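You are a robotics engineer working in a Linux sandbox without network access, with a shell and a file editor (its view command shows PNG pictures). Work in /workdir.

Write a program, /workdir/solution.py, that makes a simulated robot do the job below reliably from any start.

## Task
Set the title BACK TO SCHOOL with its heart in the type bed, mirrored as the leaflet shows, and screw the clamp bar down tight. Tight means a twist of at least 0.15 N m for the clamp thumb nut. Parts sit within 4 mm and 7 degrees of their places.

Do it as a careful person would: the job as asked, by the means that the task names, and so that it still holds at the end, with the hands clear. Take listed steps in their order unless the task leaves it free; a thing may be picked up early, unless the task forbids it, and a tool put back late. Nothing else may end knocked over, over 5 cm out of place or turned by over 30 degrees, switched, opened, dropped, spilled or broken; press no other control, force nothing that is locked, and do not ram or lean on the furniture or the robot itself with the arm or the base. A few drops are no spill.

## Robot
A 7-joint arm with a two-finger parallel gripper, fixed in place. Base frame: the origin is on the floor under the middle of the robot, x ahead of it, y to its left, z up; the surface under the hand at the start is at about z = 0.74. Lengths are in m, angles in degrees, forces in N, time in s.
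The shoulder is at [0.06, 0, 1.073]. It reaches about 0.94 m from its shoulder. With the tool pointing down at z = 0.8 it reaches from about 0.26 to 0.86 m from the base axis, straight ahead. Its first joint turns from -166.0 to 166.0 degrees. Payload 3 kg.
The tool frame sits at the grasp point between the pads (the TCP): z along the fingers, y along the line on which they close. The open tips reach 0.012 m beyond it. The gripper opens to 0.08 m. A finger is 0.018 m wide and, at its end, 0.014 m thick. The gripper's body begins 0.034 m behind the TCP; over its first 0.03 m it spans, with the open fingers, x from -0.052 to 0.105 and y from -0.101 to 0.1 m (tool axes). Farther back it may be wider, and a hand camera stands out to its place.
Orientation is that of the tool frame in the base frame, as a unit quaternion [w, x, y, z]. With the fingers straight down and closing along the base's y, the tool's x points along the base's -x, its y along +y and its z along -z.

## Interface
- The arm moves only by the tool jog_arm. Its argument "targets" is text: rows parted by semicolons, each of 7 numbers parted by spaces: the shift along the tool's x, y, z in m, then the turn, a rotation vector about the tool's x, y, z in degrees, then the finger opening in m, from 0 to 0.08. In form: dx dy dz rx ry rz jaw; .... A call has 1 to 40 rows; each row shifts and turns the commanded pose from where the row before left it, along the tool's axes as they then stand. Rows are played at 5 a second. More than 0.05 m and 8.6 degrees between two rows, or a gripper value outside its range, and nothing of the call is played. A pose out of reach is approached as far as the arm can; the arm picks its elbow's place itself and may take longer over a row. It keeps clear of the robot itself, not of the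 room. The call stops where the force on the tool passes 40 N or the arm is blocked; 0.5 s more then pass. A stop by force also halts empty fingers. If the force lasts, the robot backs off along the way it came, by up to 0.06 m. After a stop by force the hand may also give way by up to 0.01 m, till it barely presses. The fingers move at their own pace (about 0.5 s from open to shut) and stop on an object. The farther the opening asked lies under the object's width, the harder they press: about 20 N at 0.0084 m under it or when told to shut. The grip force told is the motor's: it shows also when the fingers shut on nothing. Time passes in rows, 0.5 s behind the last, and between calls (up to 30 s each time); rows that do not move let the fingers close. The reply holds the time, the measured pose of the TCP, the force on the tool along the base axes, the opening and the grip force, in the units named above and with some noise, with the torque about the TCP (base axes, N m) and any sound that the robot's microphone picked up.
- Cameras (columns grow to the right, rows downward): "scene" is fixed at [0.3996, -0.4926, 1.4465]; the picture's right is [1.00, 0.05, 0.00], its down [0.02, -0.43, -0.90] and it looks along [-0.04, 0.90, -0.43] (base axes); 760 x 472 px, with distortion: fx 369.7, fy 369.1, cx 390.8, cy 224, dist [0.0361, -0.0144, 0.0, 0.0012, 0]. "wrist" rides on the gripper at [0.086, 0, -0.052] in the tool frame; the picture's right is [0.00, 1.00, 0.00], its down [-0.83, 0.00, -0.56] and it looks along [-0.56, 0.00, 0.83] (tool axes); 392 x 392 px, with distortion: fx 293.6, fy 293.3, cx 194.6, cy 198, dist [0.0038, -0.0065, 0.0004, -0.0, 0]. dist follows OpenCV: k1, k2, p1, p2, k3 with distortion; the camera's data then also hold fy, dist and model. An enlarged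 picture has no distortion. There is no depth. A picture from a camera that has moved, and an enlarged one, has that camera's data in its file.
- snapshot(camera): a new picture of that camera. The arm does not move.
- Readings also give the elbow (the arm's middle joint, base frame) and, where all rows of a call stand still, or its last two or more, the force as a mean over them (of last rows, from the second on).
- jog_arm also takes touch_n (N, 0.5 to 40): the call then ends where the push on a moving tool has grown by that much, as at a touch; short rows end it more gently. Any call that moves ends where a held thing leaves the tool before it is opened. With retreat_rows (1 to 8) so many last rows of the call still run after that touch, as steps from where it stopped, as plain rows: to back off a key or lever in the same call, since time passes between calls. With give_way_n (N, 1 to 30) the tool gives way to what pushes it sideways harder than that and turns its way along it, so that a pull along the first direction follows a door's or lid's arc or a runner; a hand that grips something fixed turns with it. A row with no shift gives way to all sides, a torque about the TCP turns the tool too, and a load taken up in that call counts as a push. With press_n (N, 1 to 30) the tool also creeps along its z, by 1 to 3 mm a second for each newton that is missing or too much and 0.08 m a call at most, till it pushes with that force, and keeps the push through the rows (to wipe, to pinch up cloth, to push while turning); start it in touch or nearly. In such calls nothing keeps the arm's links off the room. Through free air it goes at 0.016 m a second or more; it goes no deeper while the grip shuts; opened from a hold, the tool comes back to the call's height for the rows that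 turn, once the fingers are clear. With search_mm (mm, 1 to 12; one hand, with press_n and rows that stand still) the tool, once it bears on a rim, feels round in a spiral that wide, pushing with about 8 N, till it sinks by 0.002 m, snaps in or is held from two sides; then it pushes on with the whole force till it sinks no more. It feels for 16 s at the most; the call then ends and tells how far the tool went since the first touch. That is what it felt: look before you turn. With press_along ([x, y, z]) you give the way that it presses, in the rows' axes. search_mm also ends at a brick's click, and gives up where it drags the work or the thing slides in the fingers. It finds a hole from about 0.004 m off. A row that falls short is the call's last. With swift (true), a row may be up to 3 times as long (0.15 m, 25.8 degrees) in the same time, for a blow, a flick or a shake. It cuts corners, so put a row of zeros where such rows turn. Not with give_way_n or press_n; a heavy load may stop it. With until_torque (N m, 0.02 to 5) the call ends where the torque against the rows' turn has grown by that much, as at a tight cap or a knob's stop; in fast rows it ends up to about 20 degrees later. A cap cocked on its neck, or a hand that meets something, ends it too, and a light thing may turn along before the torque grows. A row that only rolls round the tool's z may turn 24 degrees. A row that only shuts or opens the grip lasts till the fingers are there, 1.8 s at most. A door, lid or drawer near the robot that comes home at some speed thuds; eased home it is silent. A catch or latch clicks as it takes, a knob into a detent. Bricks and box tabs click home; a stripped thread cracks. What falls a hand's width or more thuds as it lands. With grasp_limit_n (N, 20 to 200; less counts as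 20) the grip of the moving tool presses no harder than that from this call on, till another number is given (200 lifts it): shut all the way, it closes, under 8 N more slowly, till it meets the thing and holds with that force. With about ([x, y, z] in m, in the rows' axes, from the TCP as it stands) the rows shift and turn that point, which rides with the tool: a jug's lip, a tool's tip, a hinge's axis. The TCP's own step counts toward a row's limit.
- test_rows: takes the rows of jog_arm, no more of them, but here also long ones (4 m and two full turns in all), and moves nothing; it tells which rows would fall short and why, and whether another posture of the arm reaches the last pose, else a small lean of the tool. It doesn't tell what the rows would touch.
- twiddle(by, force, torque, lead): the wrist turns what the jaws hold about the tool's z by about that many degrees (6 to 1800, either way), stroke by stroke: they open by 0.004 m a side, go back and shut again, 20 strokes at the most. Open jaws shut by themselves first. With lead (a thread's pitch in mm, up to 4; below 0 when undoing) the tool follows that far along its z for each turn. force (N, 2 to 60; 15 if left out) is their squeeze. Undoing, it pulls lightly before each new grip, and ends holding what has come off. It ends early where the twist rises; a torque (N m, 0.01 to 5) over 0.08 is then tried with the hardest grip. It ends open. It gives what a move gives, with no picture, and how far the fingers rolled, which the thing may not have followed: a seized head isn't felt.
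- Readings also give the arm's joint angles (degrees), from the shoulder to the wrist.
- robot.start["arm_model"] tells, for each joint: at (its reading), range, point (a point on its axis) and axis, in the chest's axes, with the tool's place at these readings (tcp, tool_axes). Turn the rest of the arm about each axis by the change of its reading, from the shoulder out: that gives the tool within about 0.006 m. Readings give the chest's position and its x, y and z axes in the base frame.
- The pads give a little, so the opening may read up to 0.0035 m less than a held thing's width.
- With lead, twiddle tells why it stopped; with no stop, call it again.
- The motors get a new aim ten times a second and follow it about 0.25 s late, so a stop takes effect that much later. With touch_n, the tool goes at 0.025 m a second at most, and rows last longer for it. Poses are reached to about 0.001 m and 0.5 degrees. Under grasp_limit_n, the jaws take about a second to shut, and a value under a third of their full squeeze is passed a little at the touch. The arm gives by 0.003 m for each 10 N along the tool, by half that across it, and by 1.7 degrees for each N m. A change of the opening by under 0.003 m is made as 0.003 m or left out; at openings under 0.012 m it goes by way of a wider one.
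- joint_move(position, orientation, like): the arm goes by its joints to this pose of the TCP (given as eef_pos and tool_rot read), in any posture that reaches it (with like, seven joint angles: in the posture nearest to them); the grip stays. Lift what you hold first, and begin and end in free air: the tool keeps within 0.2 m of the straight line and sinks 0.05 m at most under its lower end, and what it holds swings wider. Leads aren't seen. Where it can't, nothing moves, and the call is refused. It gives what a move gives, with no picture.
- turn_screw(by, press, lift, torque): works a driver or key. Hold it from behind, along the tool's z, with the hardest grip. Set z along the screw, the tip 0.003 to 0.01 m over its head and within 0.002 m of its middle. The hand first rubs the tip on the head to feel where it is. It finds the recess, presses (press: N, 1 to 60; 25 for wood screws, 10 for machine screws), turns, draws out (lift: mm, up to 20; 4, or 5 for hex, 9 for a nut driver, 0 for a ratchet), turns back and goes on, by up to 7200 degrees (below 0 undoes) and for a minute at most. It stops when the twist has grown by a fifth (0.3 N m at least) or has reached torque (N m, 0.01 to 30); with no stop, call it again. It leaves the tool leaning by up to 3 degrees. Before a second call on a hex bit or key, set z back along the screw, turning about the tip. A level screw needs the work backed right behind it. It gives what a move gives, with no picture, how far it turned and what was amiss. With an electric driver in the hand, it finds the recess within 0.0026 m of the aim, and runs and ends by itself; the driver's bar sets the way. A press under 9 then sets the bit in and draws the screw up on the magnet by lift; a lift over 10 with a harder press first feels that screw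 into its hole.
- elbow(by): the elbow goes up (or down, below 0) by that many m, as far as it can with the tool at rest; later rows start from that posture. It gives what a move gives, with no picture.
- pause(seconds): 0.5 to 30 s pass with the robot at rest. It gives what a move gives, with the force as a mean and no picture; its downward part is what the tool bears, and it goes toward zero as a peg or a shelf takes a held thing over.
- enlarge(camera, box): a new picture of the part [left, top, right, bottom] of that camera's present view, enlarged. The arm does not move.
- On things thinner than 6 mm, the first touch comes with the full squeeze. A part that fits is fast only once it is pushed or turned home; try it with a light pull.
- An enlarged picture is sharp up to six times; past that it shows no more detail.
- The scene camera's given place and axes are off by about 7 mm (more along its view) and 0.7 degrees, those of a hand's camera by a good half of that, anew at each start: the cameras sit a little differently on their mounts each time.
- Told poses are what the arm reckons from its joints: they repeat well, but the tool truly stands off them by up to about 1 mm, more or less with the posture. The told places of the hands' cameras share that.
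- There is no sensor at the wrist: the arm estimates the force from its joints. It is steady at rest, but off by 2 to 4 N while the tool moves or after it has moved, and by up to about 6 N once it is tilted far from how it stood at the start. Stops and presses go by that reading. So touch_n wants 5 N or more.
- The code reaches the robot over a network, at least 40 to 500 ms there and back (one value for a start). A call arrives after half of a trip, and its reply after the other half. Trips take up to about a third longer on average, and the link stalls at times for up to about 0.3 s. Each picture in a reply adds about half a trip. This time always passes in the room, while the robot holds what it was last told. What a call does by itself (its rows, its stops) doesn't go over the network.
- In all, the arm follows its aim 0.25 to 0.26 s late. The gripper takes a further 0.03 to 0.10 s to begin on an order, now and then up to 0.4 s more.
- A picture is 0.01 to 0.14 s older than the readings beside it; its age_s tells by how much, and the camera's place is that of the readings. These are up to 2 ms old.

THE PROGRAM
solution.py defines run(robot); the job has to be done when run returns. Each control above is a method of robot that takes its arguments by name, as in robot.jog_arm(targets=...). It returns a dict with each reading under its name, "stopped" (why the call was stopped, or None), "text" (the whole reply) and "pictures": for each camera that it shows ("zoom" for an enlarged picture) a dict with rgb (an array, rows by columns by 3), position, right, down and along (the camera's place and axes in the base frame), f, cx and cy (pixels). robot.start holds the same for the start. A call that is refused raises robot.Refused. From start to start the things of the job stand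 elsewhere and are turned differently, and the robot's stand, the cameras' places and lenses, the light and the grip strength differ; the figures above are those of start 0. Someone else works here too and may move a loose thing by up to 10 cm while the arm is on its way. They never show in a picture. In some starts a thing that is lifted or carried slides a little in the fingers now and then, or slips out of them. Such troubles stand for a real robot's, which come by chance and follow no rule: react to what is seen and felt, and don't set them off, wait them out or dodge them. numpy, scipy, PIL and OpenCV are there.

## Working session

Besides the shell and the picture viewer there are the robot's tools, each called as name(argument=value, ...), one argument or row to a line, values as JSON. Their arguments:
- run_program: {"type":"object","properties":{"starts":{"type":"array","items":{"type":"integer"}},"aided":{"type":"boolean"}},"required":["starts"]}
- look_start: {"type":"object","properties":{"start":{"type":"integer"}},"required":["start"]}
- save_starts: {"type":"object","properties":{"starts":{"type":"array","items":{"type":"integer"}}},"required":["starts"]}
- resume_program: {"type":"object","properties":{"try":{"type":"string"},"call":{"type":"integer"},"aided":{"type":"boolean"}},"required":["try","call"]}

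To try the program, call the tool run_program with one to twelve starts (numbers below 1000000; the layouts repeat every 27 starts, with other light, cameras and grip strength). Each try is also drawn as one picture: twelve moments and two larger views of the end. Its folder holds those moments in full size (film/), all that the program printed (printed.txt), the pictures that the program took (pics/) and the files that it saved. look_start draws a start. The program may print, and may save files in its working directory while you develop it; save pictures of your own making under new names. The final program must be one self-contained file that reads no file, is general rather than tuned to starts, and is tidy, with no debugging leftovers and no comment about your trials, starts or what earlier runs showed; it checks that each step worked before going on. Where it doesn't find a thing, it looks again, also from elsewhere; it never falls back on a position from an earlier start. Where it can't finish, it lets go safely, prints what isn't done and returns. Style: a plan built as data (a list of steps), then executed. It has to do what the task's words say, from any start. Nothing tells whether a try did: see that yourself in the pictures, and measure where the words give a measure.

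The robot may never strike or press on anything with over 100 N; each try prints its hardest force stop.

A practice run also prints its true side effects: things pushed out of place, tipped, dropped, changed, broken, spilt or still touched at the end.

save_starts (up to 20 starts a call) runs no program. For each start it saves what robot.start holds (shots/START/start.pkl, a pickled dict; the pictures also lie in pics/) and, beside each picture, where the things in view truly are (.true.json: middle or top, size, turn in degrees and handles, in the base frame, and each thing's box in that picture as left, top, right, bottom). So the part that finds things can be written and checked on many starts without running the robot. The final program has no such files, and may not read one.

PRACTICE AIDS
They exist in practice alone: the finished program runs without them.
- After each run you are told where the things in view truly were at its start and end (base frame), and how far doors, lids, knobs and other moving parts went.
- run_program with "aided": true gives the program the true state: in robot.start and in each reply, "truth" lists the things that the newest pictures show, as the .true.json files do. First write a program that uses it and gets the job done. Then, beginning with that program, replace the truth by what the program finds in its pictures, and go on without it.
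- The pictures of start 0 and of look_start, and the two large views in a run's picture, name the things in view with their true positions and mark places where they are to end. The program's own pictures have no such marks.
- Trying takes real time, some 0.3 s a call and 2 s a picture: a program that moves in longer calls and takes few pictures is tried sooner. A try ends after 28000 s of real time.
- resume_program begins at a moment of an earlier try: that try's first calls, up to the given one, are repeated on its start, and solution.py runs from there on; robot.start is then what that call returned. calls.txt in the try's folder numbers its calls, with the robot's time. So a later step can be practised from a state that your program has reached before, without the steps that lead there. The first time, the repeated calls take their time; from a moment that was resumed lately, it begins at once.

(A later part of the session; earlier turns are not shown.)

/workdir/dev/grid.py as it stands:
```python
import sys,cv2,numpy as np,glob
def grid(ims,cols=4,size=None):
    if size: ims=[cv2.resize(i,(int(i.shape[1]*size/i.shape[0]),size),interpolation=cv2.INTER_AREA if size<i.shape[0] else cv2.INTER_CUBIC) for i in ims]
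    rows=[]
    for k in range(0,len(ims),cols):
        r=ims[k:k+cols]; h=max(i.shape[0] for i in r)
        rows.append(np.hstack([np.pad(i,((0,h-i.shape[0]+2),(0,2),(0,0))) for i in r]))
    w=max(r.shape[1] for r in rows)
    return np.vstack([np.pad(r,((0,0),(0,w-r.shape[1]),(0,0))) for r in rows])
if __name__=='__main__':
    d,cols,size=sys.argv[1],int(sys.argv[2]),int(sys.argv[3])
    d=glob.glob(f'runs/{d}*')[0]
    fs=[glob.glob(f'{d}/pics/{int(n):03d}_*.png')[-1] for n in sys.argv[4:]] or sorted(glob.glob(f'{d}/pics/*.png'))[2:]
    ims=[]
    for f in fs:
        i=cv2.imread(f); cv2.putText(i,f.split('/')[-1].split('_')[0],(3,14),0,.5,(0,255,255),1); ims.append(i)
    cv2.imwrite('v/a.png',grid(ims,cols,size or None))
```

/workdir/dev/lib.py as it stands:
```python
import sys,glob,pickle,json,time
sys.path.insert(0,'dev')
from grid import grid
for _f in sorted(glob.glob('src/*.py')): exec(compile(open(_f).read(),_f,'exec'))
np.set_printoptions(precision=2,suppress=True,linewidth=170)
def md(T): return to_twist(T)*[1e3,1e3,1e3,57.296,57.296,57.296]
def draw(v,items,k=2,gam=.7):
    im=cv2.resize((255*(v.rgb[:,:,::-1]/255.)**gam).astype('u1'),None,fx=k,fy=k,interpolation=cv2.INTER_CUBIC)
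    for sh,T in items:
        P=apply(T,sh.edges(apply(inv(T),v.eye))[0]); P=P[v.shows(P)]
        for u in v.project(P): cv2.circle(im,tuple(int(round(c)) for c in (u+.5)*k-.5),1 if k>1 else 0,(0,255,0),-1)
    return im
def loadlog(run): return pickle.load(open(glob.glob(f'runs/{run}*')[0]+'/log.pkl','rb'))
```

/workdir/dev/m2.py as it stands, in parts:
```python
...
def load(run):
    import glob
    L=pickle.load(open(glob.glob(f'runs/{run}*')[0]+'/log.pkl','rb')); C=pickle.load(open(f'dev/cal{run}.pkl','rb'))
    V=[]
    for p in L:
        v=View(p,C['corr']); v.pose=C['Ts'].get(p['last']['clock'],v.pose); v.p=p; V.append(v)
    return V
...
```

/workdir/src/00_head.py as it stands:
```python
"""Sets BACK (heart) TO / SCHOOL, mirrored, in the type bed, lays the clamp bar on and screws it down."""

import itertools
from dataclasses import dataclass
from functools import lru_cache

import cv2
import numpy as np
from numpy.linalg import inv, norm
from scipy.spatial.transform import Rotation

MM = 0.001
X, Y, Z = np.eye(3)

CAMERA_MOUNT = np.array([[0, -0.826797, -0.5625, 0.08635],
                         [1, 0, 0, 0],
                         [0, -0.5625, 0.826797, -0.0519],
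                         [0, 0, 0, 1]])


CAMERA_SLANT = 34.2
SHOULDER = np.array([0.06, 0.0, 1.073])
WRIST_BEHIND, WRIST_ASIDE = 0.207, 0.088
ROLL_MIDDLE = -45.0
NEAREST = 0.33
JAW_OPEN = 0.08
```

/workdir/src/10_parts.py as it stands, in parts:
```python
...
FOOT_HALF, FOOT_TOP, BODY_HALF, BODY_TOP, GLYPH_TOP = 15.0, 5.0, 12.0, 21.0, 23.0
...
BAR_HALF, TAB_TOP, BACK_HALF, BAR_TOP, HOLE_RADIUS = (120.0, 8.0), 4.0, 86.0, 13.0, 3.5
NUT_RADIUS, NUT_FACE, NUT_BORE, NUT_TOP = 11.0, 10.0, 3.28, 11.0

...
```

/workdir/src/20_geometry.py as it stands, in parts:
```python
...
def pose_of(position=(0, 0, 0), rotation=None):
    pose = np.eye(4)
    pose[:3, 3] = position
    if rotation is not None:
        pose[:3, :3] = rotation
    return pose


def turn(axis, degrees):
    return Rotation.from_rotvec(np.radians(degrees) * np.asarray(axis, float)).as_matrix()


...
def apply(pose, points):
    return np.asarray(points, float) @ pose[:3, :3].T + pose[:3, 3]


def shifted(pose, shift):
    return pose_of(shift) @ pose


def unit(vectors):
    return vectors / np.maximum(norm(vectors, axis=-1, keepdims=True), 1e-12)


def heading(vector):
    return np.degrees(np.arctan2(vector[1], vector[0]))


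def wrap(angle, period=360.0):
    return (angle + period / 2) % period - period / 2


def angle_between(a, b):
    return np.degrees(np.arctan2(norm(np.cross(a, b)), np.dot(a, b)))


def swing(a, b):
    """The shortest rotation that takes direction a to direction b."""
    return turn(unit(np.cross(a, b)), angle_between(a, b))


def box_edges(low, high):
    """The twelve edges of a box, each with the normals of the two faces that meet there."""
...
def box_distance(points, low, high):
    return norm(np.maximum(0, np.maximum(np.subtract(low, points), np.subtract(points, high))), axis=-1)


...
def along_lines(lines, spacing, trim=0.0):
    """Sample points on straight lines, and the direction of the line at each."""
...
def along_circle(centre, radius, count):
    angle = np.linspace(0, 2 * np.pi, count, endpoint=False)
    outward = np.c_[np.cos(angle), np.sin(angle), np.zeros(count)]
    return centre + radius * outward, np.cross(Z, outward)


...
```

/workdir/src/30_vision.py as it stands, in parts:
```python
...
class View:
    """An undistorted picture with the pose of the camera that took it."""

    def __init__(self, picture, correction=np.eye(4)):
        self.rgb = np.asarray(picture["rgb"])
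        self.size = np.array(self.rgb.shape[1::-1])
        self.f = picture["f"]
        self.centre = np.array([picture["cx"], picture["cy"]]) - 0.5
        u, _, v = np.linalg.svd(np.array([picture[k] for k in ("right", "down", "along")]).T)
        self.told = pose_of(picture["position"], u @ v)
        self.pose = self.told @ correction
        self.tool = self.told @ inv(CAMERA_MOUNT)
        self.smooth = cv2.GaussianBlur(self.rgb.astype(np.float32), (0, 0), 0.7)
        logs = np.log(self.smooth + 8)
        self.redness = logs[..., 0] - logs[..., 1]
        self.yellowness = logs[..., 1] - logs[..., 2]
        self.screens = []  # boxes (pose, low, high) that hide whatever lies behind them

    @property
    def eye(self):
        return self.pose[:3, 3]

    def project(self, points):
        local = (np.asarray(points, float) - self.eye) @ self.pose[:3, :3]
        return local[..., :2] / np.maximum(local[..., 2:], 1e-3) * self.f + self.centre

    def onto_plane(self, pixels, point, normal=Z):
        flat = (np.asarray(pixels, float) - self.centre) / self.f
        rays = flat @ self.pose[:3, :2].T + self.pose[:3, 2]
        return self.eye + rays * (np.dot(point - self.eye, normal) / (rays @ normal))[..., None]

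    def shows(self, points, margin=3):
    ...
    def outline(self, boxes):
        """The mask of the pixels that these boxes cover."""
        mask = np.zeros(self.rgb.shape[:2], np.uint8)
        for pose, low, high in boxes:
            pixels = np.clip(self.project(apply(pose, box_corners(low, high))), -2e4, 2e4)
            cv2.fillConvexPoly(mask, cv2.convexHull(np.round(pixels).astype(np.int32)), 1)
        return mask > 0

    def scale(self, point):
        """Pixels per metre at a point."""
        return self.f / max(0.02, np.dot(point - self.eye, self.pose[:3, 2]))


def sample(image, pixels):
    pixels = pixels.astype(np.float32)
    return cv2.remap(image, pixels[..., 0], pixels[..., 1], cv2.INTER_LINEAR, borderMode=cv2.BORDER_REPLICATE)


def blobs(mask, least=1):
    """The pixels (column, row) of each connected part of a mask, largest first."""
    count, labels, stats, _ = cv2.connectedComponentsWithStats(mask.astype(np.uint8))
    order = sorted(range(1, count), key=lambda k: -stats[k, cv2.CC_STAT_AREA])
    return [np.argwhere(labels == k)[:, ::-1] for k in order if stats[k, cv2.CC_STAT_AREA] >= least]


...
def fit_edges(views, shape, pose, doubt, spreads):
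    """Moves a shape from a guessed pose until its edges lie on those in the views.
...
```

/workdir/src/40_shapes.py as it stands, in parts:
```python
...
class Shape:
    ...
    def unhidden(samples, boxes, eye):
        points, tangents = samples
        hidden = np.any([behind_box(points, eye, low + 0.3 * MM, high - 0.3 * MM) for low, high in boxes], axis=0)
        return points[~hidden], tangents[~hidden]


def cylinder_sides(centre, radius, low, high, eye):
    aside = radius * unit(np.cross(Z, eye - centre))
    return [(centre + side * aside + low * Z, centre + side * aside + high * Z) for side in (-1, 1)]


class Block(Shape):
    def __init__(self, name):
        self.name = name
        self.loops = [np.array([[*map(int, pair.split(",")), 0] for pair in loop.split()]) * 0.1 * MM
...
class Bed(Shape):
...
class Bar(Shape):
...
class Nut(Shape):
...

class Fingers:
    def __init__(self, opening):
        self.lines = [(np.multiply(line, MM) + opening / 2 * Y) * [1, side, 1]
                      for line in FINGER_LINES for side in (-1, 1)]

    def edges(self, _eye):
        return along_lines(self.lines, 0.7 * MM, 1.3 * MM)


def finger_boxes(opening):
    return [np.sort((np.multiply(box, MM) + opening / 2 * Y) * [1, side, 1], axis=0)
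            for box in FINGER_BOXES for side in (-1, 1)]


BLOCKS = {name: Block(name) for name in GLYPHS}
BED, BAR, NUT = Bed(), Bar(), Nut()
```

View /workdir/v/a.png

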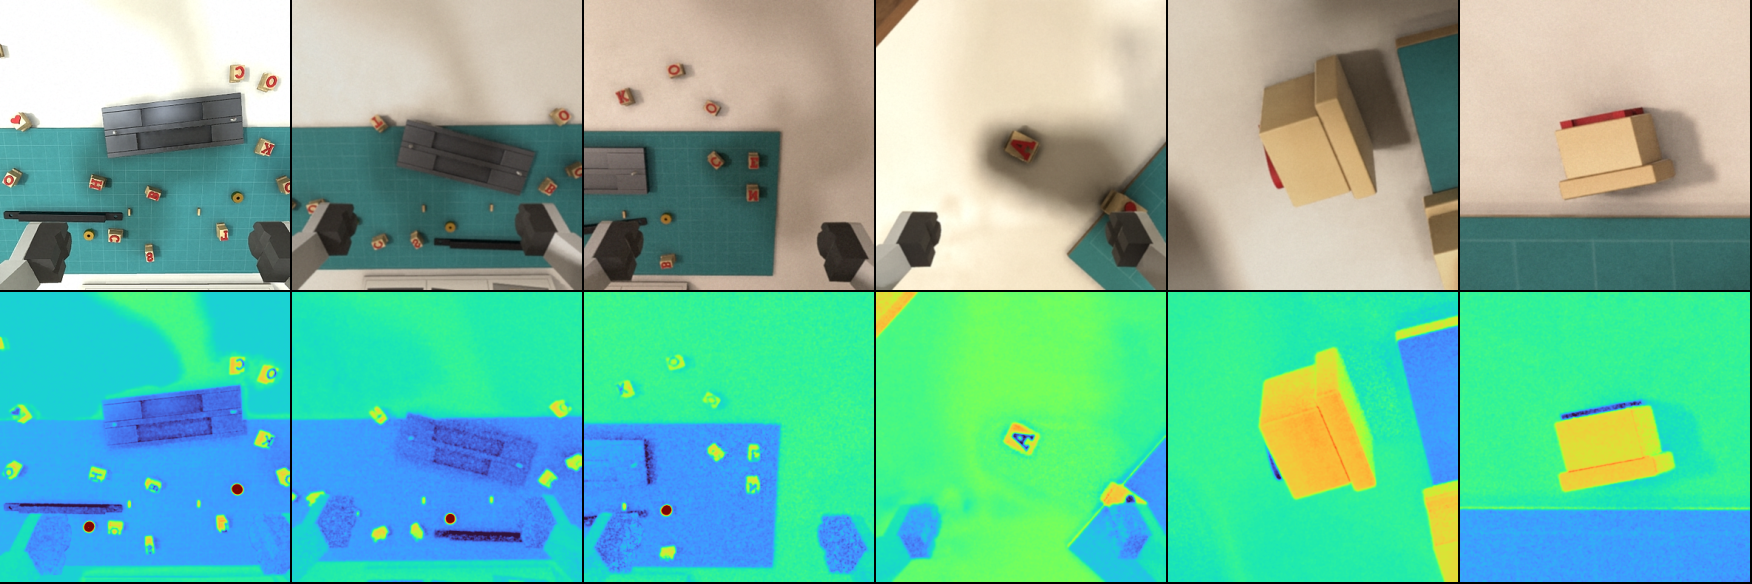

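```bash
cd /workdir && python3 - <<'E'
exec(open('dev/lib.py').read())
for r,i in (('009_start21',3),('009_start24',4),('009_start22',10),('007',8),('006',12)):
    v=View(loadlog(r)[i]); t=v.redness<-.15; c=np.median(v.smooth[t],axis=0); l=np.log(c+8); print(c,l-l[1],l[1]-l[2]+.12*(l[1]-np.log(200)))
E
python3 - <<'E'
import re
p='/workdir/src/30_vision.py'; s=open(p).read()
s=s.replace('''    def __init__(self, picture, correction=np.eye(4)):''','''    def __init__(self, picture, correction=np.eye(4), cast=0.0):''')
s=s.replace('''        self.yellowness = logs[..., 1] - logs[..., 2]
''','''        self.warmth = logs[..., 1] - logs[..., 2] + 0.12 * (logs[..., 1] - np.log(200)) - cast
        self.red = self.redness > 0.58
        self.teal = (self.redness < -0.15) & (self.smooth[..., 1] > 30)
        self.brass = (self.warmth > 0.62) & ~self.red
        self.wood = (self.warmth > 0.21) & ~self.red & ~self.brass
''')
s=s.replace('''        self.screens = []  # boxes (pose, low, high) that hide whatever lies behind them
''','''        self.screens = []  # boxes (pose, low, high) that hide whatever lies behind them

    def behind(self, boxes):
        """The same view with more screens."""
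        view = copy.copy(self)
        view.screens = self.screens + boxes
        return view
''')
s+='''def best_fit(views, shape, guesses, doubt, spreads):
    return max((fit_edges(views, shape, guess, doubt, spreads) for guess in guesses), key=lambda fit: fit[1])


'''
open(p,'w').write(s)
p='/workdir/src/00_head.py'; s=open(p).read()
s=s.replace('import itertools\nfrom dataclasses import dataclass\nfrom functools import lru_cache\n','import copy\nimport itertools\nfrom dataclasses import dataclass\n')
s=s.replace('JAW_OPEN = 0.08\n','JAW_OPEN = 0.08\nTABLE = 0.74\n')
open(p,'w').write(s)
p='/workdir/src/10_parts.py'; s=open(p).read()
s=s.replace('NUT_RADIUS, NUT_FACE','MAT_HALF, MAT_TOP = (380.0, 160.0), 6.0\nNUT_RADIUS, NUT_FACE')
open(p,'w').write(s)
p='/workdir/src/40_shapes.py'; s=open(p).read()
s=s.replace('''        return points[~hidden], tangents[~hidden]

''','''        return points[~hidden], tangents[~hidden]

    def at(self, pose):
        return [(pose, low, high) for low, high in self.boxes]

    def resting(self, rotation, point):
        """The pose in which it stands, turned so, with its middle over a point of the floor."""
        middle, lowest = rotation @ self.middle, (self.corners @ rotation[2]).min()
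        return pose_of(point - [middle[0], middle[1], lowest], rotation)

''',1)
s=s.replace('''class Fingers:''','''class Mat(Shape):
    def __init__(self):
        x, y = MAT_HALF
        super().__init__([((-x, -y, 0), (x, y, MAT_TOP))])

    def edges(self, _eye):
        return along_lines([ends for ends, a, b in box_edges(*self.boxes[0]) if (a + b)[2] > 0], 8 * MM, 5 * MM)


class Fingers:''')
s=s.replace('BED, BAR, NUT = Bed(), Bar(), Nut()','BED, BAR, NUT, MAT = Bed(), Bar(), Nut(), Mat()\nCHIP, LUMP = Shape([((-9, -9, 0), (9, 9, 9))]), Shape([((-17, -17, 0), (17, 17, 26))])')
open(p,'w').write(s)
E
cat > src/45_finding.py <<'E'
# --------------------------------------------------------------------------------------
# Recognising things in pictures
# --------------------------------------------------------------------------------------


@dataclass(eq=False)
class Thing:
    shape: Shape
    pose: np.ndarray
    match: float = 1.0  # how well the picture bore it out, 0 to 1
    legible: bool = True  # false for a block whose letter faces away
    placed: bool = False

    @property
    def middle(self):
        return apply(self.pose, self.shape.middle)

    @property
    def corners(self):
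        return apply(self.pose, self.shape.corners)

    @property
    def boxes(self):
        return self.shape.at(self.pose)


def find_mat(view):
    """The cutting mat's rough pose, with y pointing away from the robot."""
    teal = cv2.morphologyEx(view.teal.astype(np.uint8), cv2.MORPH_CLOSE, np.ones((3, 3)))
    patches = [view.onto_plane(blob, (TABLE + MAT_TOP * MM) * Z)[:, :2].astype(np.float32)
               for blob in blobs(teal, 50)]
    points = np.zeros((0, 2), np.float32)
    for patch in patches:
        more = np.vstack([points, patch])
        if (np.sort(cv2.minAreaRect(more)[1]) < np.sort(MAT_HALF) * 2 * MM + 0.05).all():
            points = more
    if len(points) < 500:
        return None
    centre, (width, height), angle = cv2.minAreaRect(points)
    outward = heading(centre) - 90
    return pose_of([*centre, TABLE], turn(Z, outward + wrap(angle + 90 * (width < height) - outward, 180)))


class Patch:
    """The red and the wooden pixels around a point, for comparing with a block's silhouette."""

    def __init__(self, view, point, cells):
        self.view, self.cells = view, cells
        self.step = 0.056 * view.scale(point) / cells
        self.origin = view.project(point) - self.step * cells / 2
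        pixels = self.origin + self.step * np.dstack(np.meshgrid(*[np.arange(cells)] * 2))
        self.red, self.whole, hidden = (sample(mask.astype(np.float32), pixels) > 0.5
                                        for mask in (view.red, view.red | view.wood, view.outline(view.screens)))
        self.shown = ~hidden & ((pixels >= 0) & (pixels < view.size)).all(2)
        self.red &= self.shown
        self.whole &= self.shown

    def _fixed(self, pose, points):
        return np.round((self.view.project(apply(pose, points)) - self.origin) / self.step * 16).astype(np.int32)

    def paint(self, block, pose):
        canvas = np.zeros((self.cells, self.cells), np.uint8)
        layers = [([cv2.convexHull(self._fixed(pose, block.corners[k:k + 8]))], 1) for k in (0, 8)]
        layers += [([self._fixed(pose, loop + z * MM * Z) for loop in block.loops], 2) for z in (BODY_TOP, GLYPH_TOP)]
        for outlines, colour in layers if facing(self.view, pose) > 0 else layers[::-1]:
            cv2.fillPoly(canvas, outlines, colour, shift=4)
        return (canvas == 2) & self.shown, (canvas > 0) & self.shown

    def centred(self, block, pose):
        """The pose shifted, at its height, until the silhouette lies on what is seen."""
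        layer = 0 if self.red.mean() > 0.012 else 1
        moments = [cv2.moments(masks[layer].view(np.uint8), True)
                   for masks in ((self.red, self.whole), self.paint(block, pose))]
        if not (moments[0]["m00"] and moments[1]["m00"]):
            return pose
        seen, painted = (np.array([m["m10"], m["m01"]]) / m["m00"] for m in moments)
        middle = apply(pose, block.middle)
        moved = self.view.onto_plane(self.view.project(middle) + self.step * (seen - painted), middle)
        return shifted(pose, moved - middle)

    def likeness(self, block, pose):
        slack = 0.004 * self.cells**2
        red, whole = ((np.count_nonzero(a & b) + slack) / (np.count_nonzero(a | b) + slack)
                      for a, b in zip(self.paint(block, pose), (self.red, self.whole)))
        return 0.7 * red + 0.3 * whole


def facing(view, pose):
    """The cosine of the angle under which a view sees a block's letter."""
    return unit(view.eye - apply(pose, GLYPH_TOP * MM * Z)) @ pose[:3, 2]


def standing(ups, step):
    return [turn(Z, yaw) @ (swing(up, Z) if np.any(up[:2]) else turn(X, 90 - 90 * up[2]))
            for up in np.array(ups, float) for yaw in range(0, 360, step)]


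UPRIGHT = standing([Z], 8)
TIPPED = standing([turn(Z, way) @ turn(X, 20) @ Z for way in range(0, 360, 45)], 12)
TOPPLED = standing([up for up in itertools.product((-1, 0, 1), repeat=3) if 0 < np.count_nonzero(up) < 3], 12)
GOOD_MATCH, FAIR_MATCH = 0.76, 0.62


def fit_block(view, block, guess, spreads=(1.5, 0.9, 0.5, 0.3, 0.2)):
    pose, support = fit_edges([view], block, guess, (6, 6, 6, 8, 8, 8), spreads)
    likeness = Patch(view, apply(pose, block.middle), 224).likeness(block, pose)
    return Thing(block, pose, 0.7 * likeness + 0.3 * support, facing(view, pose) > 0.4)


def right_way_up(view, thing):
    """Tells a nearly symmetric letter from the same one turned round."""
    if thing.shape.name not in ("H", "S"):
        return thing
    fits = [fit_block(view, thing.shape, thing.pose @ way, (0.4, 0.2, 0.12)) for way in (np.eye(4), HALF_TURN)]
    return max(fits, key=lambda fit: fit.match)


def recognise_block(view, ground, blocks):
    """The block, out of these, that best explains what stands over a point of the floor."""
    patch, best = Patch(view, ground + 0.013 * Z, 84), None
    for rotations in (UPRIGHT, TIPPED, TOPPLED):
        guesses = [(block, patch.centred(block, block.resting(rotation, ground)))
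                   for block in blocks for rotation in rotations]
        guesses.sort(key=lambda guess: -patch.likeness(*guess))
        fits = [fit_block(view, *guess) for guess in guesses[:10]]
        best = max(fits + [best] * bool(best), key=lambda fit: fit.match)
        if best.match > GOOD_MATCH + 0.04 and best.legible:
            break
    return best


def recognise_nut(view, ground):
    rotations = [np.eye(3)] + [turn(Z, yaw) @ turn(X, tilt) for tilt in (20, 90) for yaw in range(0, 360, 30)]
    fits = [fit_nut(view, NUT.resting(rotation, ground)) for rotation in rotations]
    return max(fits, key=lambda fit: fit.match + 0.05 * fit.pose[2, 2] ** 20)


def fit_nut(view, guess):
    pose, support = fit_edges([view], NUT, guess, (6, 6, 6, 5, 5, 0.1), (2.5, 1.5, 0.9, 0.5, 0.3, 0.2))
    ring = apply(pose, along_circle(NUT_TOP * MM * Z, 0.85 * NUT_FACE * MM, 36)[0])
    ring = ring[view.shows(ring)]
    brass = sample(view.brass.astype(np.float32), view.project(ring)[None]).mean() if len(ring) else 0
    return Thing(NUT, pose, 0.7 * support + 0.3 * brass)


def steel_places(views, shape, mat, skip):
    """Rough poses where the views show a dark, cold patch of this shape's size, likeliest first."""
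    cell = 0.004
    x, y = np.meshgrid(*(np.arange(low, high, cell) for low, high in zip(*WORK_AREA)))
    points = apply(mat, np.dstack([x, y, np.full_like(x, 0.017)]))
    votes, seen = np.zeros(x.shape), np.zeros(x.shape)
    for view in views:
        steel = np.where(view.teal, view.warmth < -0.14, view.warmth < 0.0) & ~view.red & ~view.outline(skip)
        shown = view.shows(points.reshape(-1, 3)).reshape(x.shape)
        votes += shown * (2 * sample(steel.astype(np.float32), view.project(points)) - 1)
        seen += shown
    steel = (votes / np.maximum(seen, 1)).astype(np.float32)
    offsets = np.dstack(np.meshgrid(*[np.arange(-38, 39) * cell] * 2))
    yaws, scores = np.arange(0, 180, 2), []
    for yaw in yaws:
        outside = box_distance(offsets @ turn(Z, yaw)[:2, :2], *shape.boxes[0, :, :2])
        core, rim = outside == 0, (outside > cell) & (outside < 3.5 * cell)
        scores.append(cv2.filter2D(steel, -1, core / core.sum() - rim / rim.sum(), borderType=cv2.BORDER_CONSTANT))
    score, yaw = np.max(scores, axis=0), yaws[np.argmax(scores, axis=0)]
    for _ in range(3):
        at = np.unravel_index(score.argmax(), score.shape)
        if score[at] > 0.7:
            yield pose_of([*points[at][:2], TABLE + MAT_TOP * MM], mat[:3, :3] @ turn(Z, yaw[at]))
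        score[np.hypot(x - x[at], y - y[at]) < 0.03] = 0


def fit_steel(views, shape, guess, spreads, shifts=(0,), ways=(np.eye(4),)):
    """Fits the bed or the bar, starting from several places (mm) across and along it."""
    guesses = [guess @ way @ pose_of([x * MM, y * MM, 0]) for way in ways for x in shifts for y in shifts]
    return Thing(shape, *best_fit(views, shape, guesses, (6, 6, 4, 3, 3, 3), spreads))


E
cat >> src/20_geometry.py <<'E'
def box_gaps(first, second):
    """How far each box (pose, low, high) of one list is at least from each of another; below 0 they overlap."""
    def unpack(boxes):
        poses, lows, highs = (np.array(column) for column in zip(*boxes))
        axes = poses[:, :3, :3].transpose(0, 2, 1)
        return poses[:, :3, 3] + np.einsum("nk,nki->ni", (lows + highs) / 2, axes), axes, (highs - lows) / 2

    (centre_a, axes_a, half_a), (centre_b, axes_b, half_b) = unpack(first), unpack(second)
    apart = centre_b[None] - centre_a[:, None]
    gaps = norm(apart, axis=2) - norm(half_a, axis=1)[:, None] - norm(half_b, axis=1)
    i, j = np.nonzero(gaps < 0.04)
    crosses = np.cross(axes_a[i, :, None], axes_b[j, None]).reshape(-1, 9, 3)
    ways = np.concatenate([axes_a[i], axes_b[j], unit(crosses + 1e-6 * Z)], axis=1)
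    spans = np.concatenate([axes_a[i] * half_a[i, :, None], axes_b[j] * half_b[j, :, None]], axis=1)
    reach = np.abs(ways @ spans.transpose(0, 2, 1)).sum(2)
    gaps[i, j] = (np.abs(np.einsum("nwi,ni->nw", ways, apart[i, j])) - reach).max(1)
    return gaps


HALF_TURN = pose_of(rotation=turn(Z, 180))


E
python3 - <<'E'
p='/workdir/src/10_parts.py'; s=open(p).read()
s=s.rstrip()+'''

# Around the mat, in its frame (m): where parts may lie.
WORK_AREA = ((-0.56, -0.44), (0.56, 0.18))


'''
open(p,'w').write(s)
E
cat > dev/t3.py <<'E'
exec(open('dev/lib.py').read())
def corr_of(L):
    op=[]
    for p in L:
        if p['tag']=='fing' and p['f']>400 and p['last']['opening']>.075:
            v=View(p); v.pose=CAMERA_MOUNT; op.append(v)
    T,s=best_fit(op[:2],Fingers(.08),[pose_of(np.array(s)*MM) for s in itertools.product((-7.5,-2.5,2.5,7.5),repeat=3)],[4,4,4,.4,.4,.4],[2,1.2,.7,.4,.2,.1])
    print(md(T),s); return inv(CAMERA_MOUNT)@inv(T)@CAMERA_MOUNT
ims=[];ims2=[]
for run in ('009_start21','009_start22','009_start24'):
    L=loadlog(run); C=corr_of(L); things,mat=pickle.load(open(f'runs/{run}/things.pkl','rb')); mat[2,3]=.74
    def mk(p):
        v=View(p,C); v.screens=[(v.tool,*b) for b in finger_boxes(p['last']['opening'])]; return v
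    W=[mk(p) for p in L if p['tag']=='wide']
    m2,s=fit_edges(W,MAT,mat,[20,20,.5,.1,.1,3],[12,6,3,1.5]); print('mat',md(inv(mat)@m2),s); skip=[]; it=[]
    for sh in (BED,BAR):
        t=time.time(); F=[fit_steel(W,sh,g,(4,2.5,1.5,1),(-4,0,4),(np.eye(4),HALF_TURN)) for g in steel_places(W,sh,m2,skip)]
        tr=[o for o in things if sh.name in o['name']][0]
        print(sh.name,tr['centre'],tr['yaw'],tr['tilt'],[(f.middle*1000,round(heading(f.pose[:3,0]),1),round(angle_between(f.pose[:3,2],Z),1),round(f.match,2)) for f in F],round(time.time()-t,1)); skip+=F[0].boxes if F else []; it+=[(sh,f.pose) for f in F[:1]]
    for p in L:
        if p['tag']=='bed':
            v=mk(p); F=[fit_steel([v],BED,it[0][1]@w,(1.5,.8,.4,.25),(-2,0,2)) for w in (np.eye(4),HALF_TURN)]; print('  bed',md(inv(it[0][1])@F[0].pose),[f.match for f in F]); ims2.append(draw(v,[(BED,F[0].pose)],1))
        if p['tag'] in('far','near'):
            v=mk(p); o=p['thing']; t=time.time(); b=recognise_block(v,np.r_[np.array(o['centre'][:2])+.003,.746],BLOCKS.values())
            print(p['tag'],o['name'][:8],o['yaw'],o['tilt'],'->',b.shape.name,round(heading(b.pose[:3,0])),round(angle_between(b.pose[:3,2],Z)),(b.middle-o['centre'])*1000,'%.2f'%b.match,b.legible,'%.1fs'%(time.time()-t)); ims.append(draw(v,[(b.shape,b.pose)],2)[150:-150,150:-150])
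cv2.imwrite('v/a.png',grid(ims,7,240)); cv2.imwrite('v/b.png',grid(ims2,4))
E
python3 dev/t3.py
```

```text
[ 72.92 149.62 150.25] [-0.67  0.    0.  ] -0.03256707354875264
[ 54.71 104.45 101.93] [-0.58  0.   -0.02] -0.04646319552751241
[51.63 95.18 91.74] [-0.55  0.   -0.03] -0.04551804705949482
[44.16 84.12 77.66] [-0.57  0.   -0.07] -0.020341808045822946
[49.05 91.85 87.65] [-0.56  0.   -0.04] -0.04041398211808857
[ 2.96  7.27 -5.95  0.11 -0.36 -0.14] 0.8827537046405294
mat [-3.5  -1.53 -1.03 -0.25 -0.01 -0.02] 0.8353404555699926
bed [0.341, 0.43, 0.759] -39.0 5 [(array([339.49, 428.52, 760.05]), np.float64(-39.1), np.float64(4.2), 0.85), (array([356.84, 414.32, 760.75]), np.float64(-39.0), np.float64(3.1), 0.69), (array([315.96, 447.67, 761.91]), np.float64(140.6), np.float64(3.2), 0.64)] 2.2
bar [0.624, 0.407, 0.752] 134.0 0 [(array([623.  , 404.86, 750.66]), np.float64(133.7), np.float64(0.3), 0.85), (array([600.58, 429.91, 748.76]), np.float64(-47.7), np.float64(2.3), 0.7), (array([647.23, 381.11, 748.56]), np.float64(135.8), np.float64(3.7), 0.69)] 1.7
far heart ty 171.0 12 -> heart 173 10 [-3.45 -1.87  2.47] 0.86 True 0.3s
far letter o -78.0 0 -> O 102 0 [-1.23 -2.12  0.3 ] 0.91 True 0.3s
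far letter l 141.0 0 -> L 140 1 [-0.78 -1.49 -2.18] 0.90 True 0.3s
far letter k 117.0 0 -> K 117 2 [-2.64 -1.87  1.37] 0.84 True 0.3s
far letter o -63.0 0 -> O 117 0 [-2.34 -1.05  2.93] 0.88 True 0.3s
  bed [ 0.41  1.71 -1.24  1.86  0.01 -0.22] [0.8467375842929816, 0.8053875312312325]
  bed [-0.13  1.88 -1.92  2.09  0.21 -0.12] [0.8753496986764556, 0.8359366570615727]
[ 1.38  0.84 -4.78 -0.4  -0.05 -0.17] 0.8718622961333559
mat [ 3.71  5.44 -0.49 -0.24  0.03 -0.36] 0.8818784865184378
bed [0.625, -0.1, 0.761] -90.0 0 [(array([625.75, -98.78, 760.9 ]), np.float64(-89.9), np.float64(0.8), 0.78), (array([ 628.86, -124.55,  750.57]), np.float64(-88.7), np.float64(5.2), 0.63), (array([627.17, -70.47, 755.75]), np.float64(89.9), np.float64(1.5), 0.62)] 2.4
bar [0.753, -0.106, 0.752] -82.0 0 [(array([ 754.72, -104.37,  748.95]), np.float64(98.3), np.float64(2.7), 0.84), (array([749.45, -72.95, 750.52]), np.float64(-80.6), np.float64(3.5), 0.66), (array([ 755.58, -133.14,  754.22]), np.float64(-83.6), np.float64(4.4), 0.68)] 1.7
far letter a 123.0 0 -> A 123 1 [-0.27 -0.03  2.08] 0.90 True 0.3s
far letter t -153.0 0 -> T -153 3 [-0.69  0.18  3.32] 0.87 True 0.3s
far letter s 3.0 0 -> S 3 0 [-0.83  0.56  1.33] 0.90 True 0.3s
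far letter c -117.0 0 -> C -117 1 [ 1.03  1.31 -0.77] 0.87 True 0.3s
far letter h -170.0 90 -> N -77 92 [ 1.32 -1.35 -3.56] 0.62 False 2.9s
  bed [ 0.62  0.67 -0.36  0.73  0.08  0.32] [0.7657012108829019, 0.7403335444806728]
  bed [ 0.96  0.24 -0.23  2.77  0.05  0.21] [0.840708662267075, 0.8041792099154257]
near letter h -170.0 90 -> H -17 89 [ 1.3  -0.3  -0.68] 0.87 True 2.8s
[-0.22  0.05  6.59 -0.1  -0.44 -0.01] 0.8802970765272449
mat [-15.5   -0.81  -1.33   0.22   0.07   0.72] 0.8566928461450307
bed [0.663, 0.263, 0.761] 75.0 0 [(array([663.46, 264.41, 760.78]), np.float64(74.5), np.float64(0.6), 0.76), (array([672.84, 301.77, 761.55]), np.float64(75.7), np.float64(0.8), 0.59), (array([655.76, 237.27, 761.05]), np.float64(74.2), np.float64(0.9), 0.58)] 2.4
bar [0.855, 0.32, 0.752] 87.0 0 [(array([855.24, 322.29, 752.38]), np.float64(87.5), np.float64(3.0), 0.82), (array([853.63, 298.72, 752.91]), np.float64(-93.1), np.float64(1.7), 0.75), (array([856.3 , 355.23, 752.89]), np.float64(-92.2), np.float64(1.9), 0.7)] 1.6
far letter k -108.0 13 -> K -108 14 [-0.28  0.78  0.65] 0.85 True 1.2s
far letter o -47.0 12 -> O -47 12 [-0.08  1.18  1.24] 0.85 True 1.2s
far letter c -149.0 22 -> C -149 22 [-1.43  0.83  1.35] 0.85 True 1.2s
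far letter c 21.0 0 -> C 21 0 [ 0.38  1.73 -0.26] 0.89 True 0.3s
far letter t -52.0 17 -> T -52 16 [1.04 1.45 0.74] 0.87 True 0.3s
far heart ty 95.0 90 -> heart 116 92 [ 1.05 -0.06 -2.93] 0.84 False 2.8s
far letter o -168.0 0 -> O -168 1 [-1.51  0.33  3.39] 0.90 True 0.3s
  bed [-2.15  0.24 -0.28 -0.03 -0.02  0.31] [0.8056613515396014, 0.7708697695988945]
  bed [-2.78 -0.22  0.09  0.14  0.22  0.8 ] [0.8005082199968917, 0.7669212097687552]
near heart ty 95.0 90 -> heart 87 91 [ 0.7  -0.45 -0.69] 0.85 False 2.9s
near letter t -52.0 17 -> T -52 16 [0.17 0.04 0.95] 0.86 True 0.3s
near letter c -149.0 22 -> C -149 30 [ 1.13  0.76 -0.03] 0.77 True 2.7s
```

View /workdir/v/a.png

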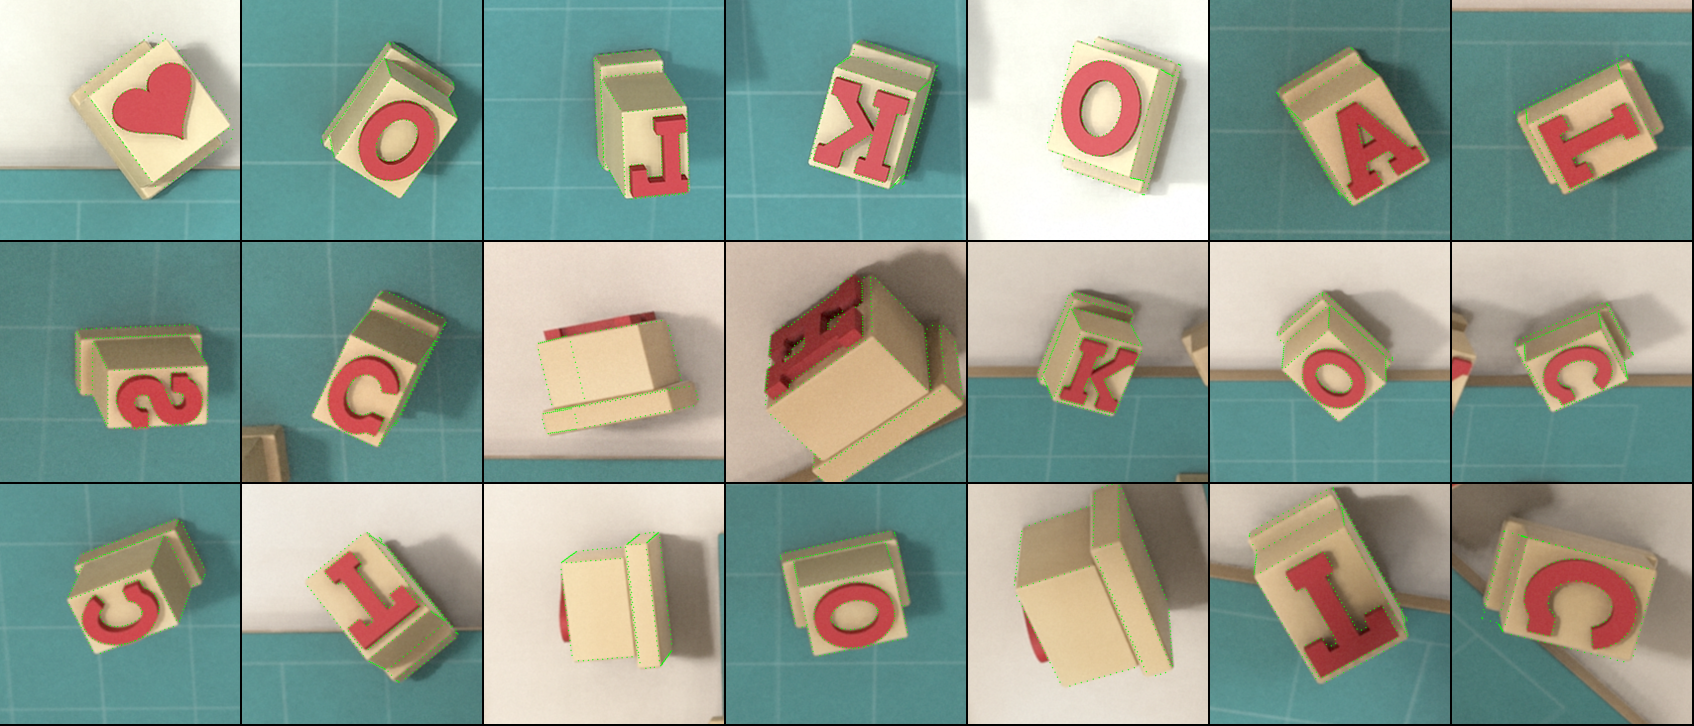

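```bash
cd /workdir
cat > dev/t4.py <<'E'
exec(open('dev/lib.py').read())
L=loadlog('006'); C=pickle.load(open('dev/cal006.pkl','rb'))
t=json.load(open('shots/17/pics/000_scene.true.json'))['things'][0]; print(t)
T0=pose_of([*t['centre'][:2],.746],turn(Z,t['yaw'])); ims=[]
for i,p in enumerate(L):
    if p['tag']!='bed': continue
    v=View(p,C['corr']); v.pose=C['Ts'].get(p['last']['clock'],v.pose); v.screens=[(v.tool,*b) for b in finger_boxes(p['last']['opening'])]
    if p['f']<400:
        f=fit_steel([v],BED,T0,(1.2,.7,.4,.25)); print(i,apply(inv(T0),v.eye)*1000,md(inv(T0)@f.pose),round(f.match,2)); ims.append(draw(v,[(BED,f.pose)],2,.5))
cv2.imwrite('v/a.png',grid(ims,3,600))
E
python3 dev/t4.py
```

```text
{'name': 'steel type bed', 'centre': [0.575, -0.05, 0.761], 'size': [0.25, 0.092, 0.03], 'yaw': -90.0, 'tilt': 0, 'foot_top_z': [0.746, 0.776], 'box': [376, 192, 432, 266]}
12 [ -2.61   2.08 236.77] [ 0.98 -0.03 -0.5   0.64  0.91 -0.01] 0.83
21 [  -2.45 -140.34  185.97] [ 0.28  0.63 -0.26 -0.02  0.03  0.21] 0.82
30 [140.5   -2.03 186.39] [ 1.23  0.27  1.38 -0.13 -0.53 -0.01] 0.84
39 [-140.78    2.28  186.42] [ 0.94  0.08 -0.35  1.73  0.04  0.04] 0.84
48 [  2.25 109.87 207.11] [ 0.45  0.36 -0.23  0.17  0.12 -0.23] 0.76
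```

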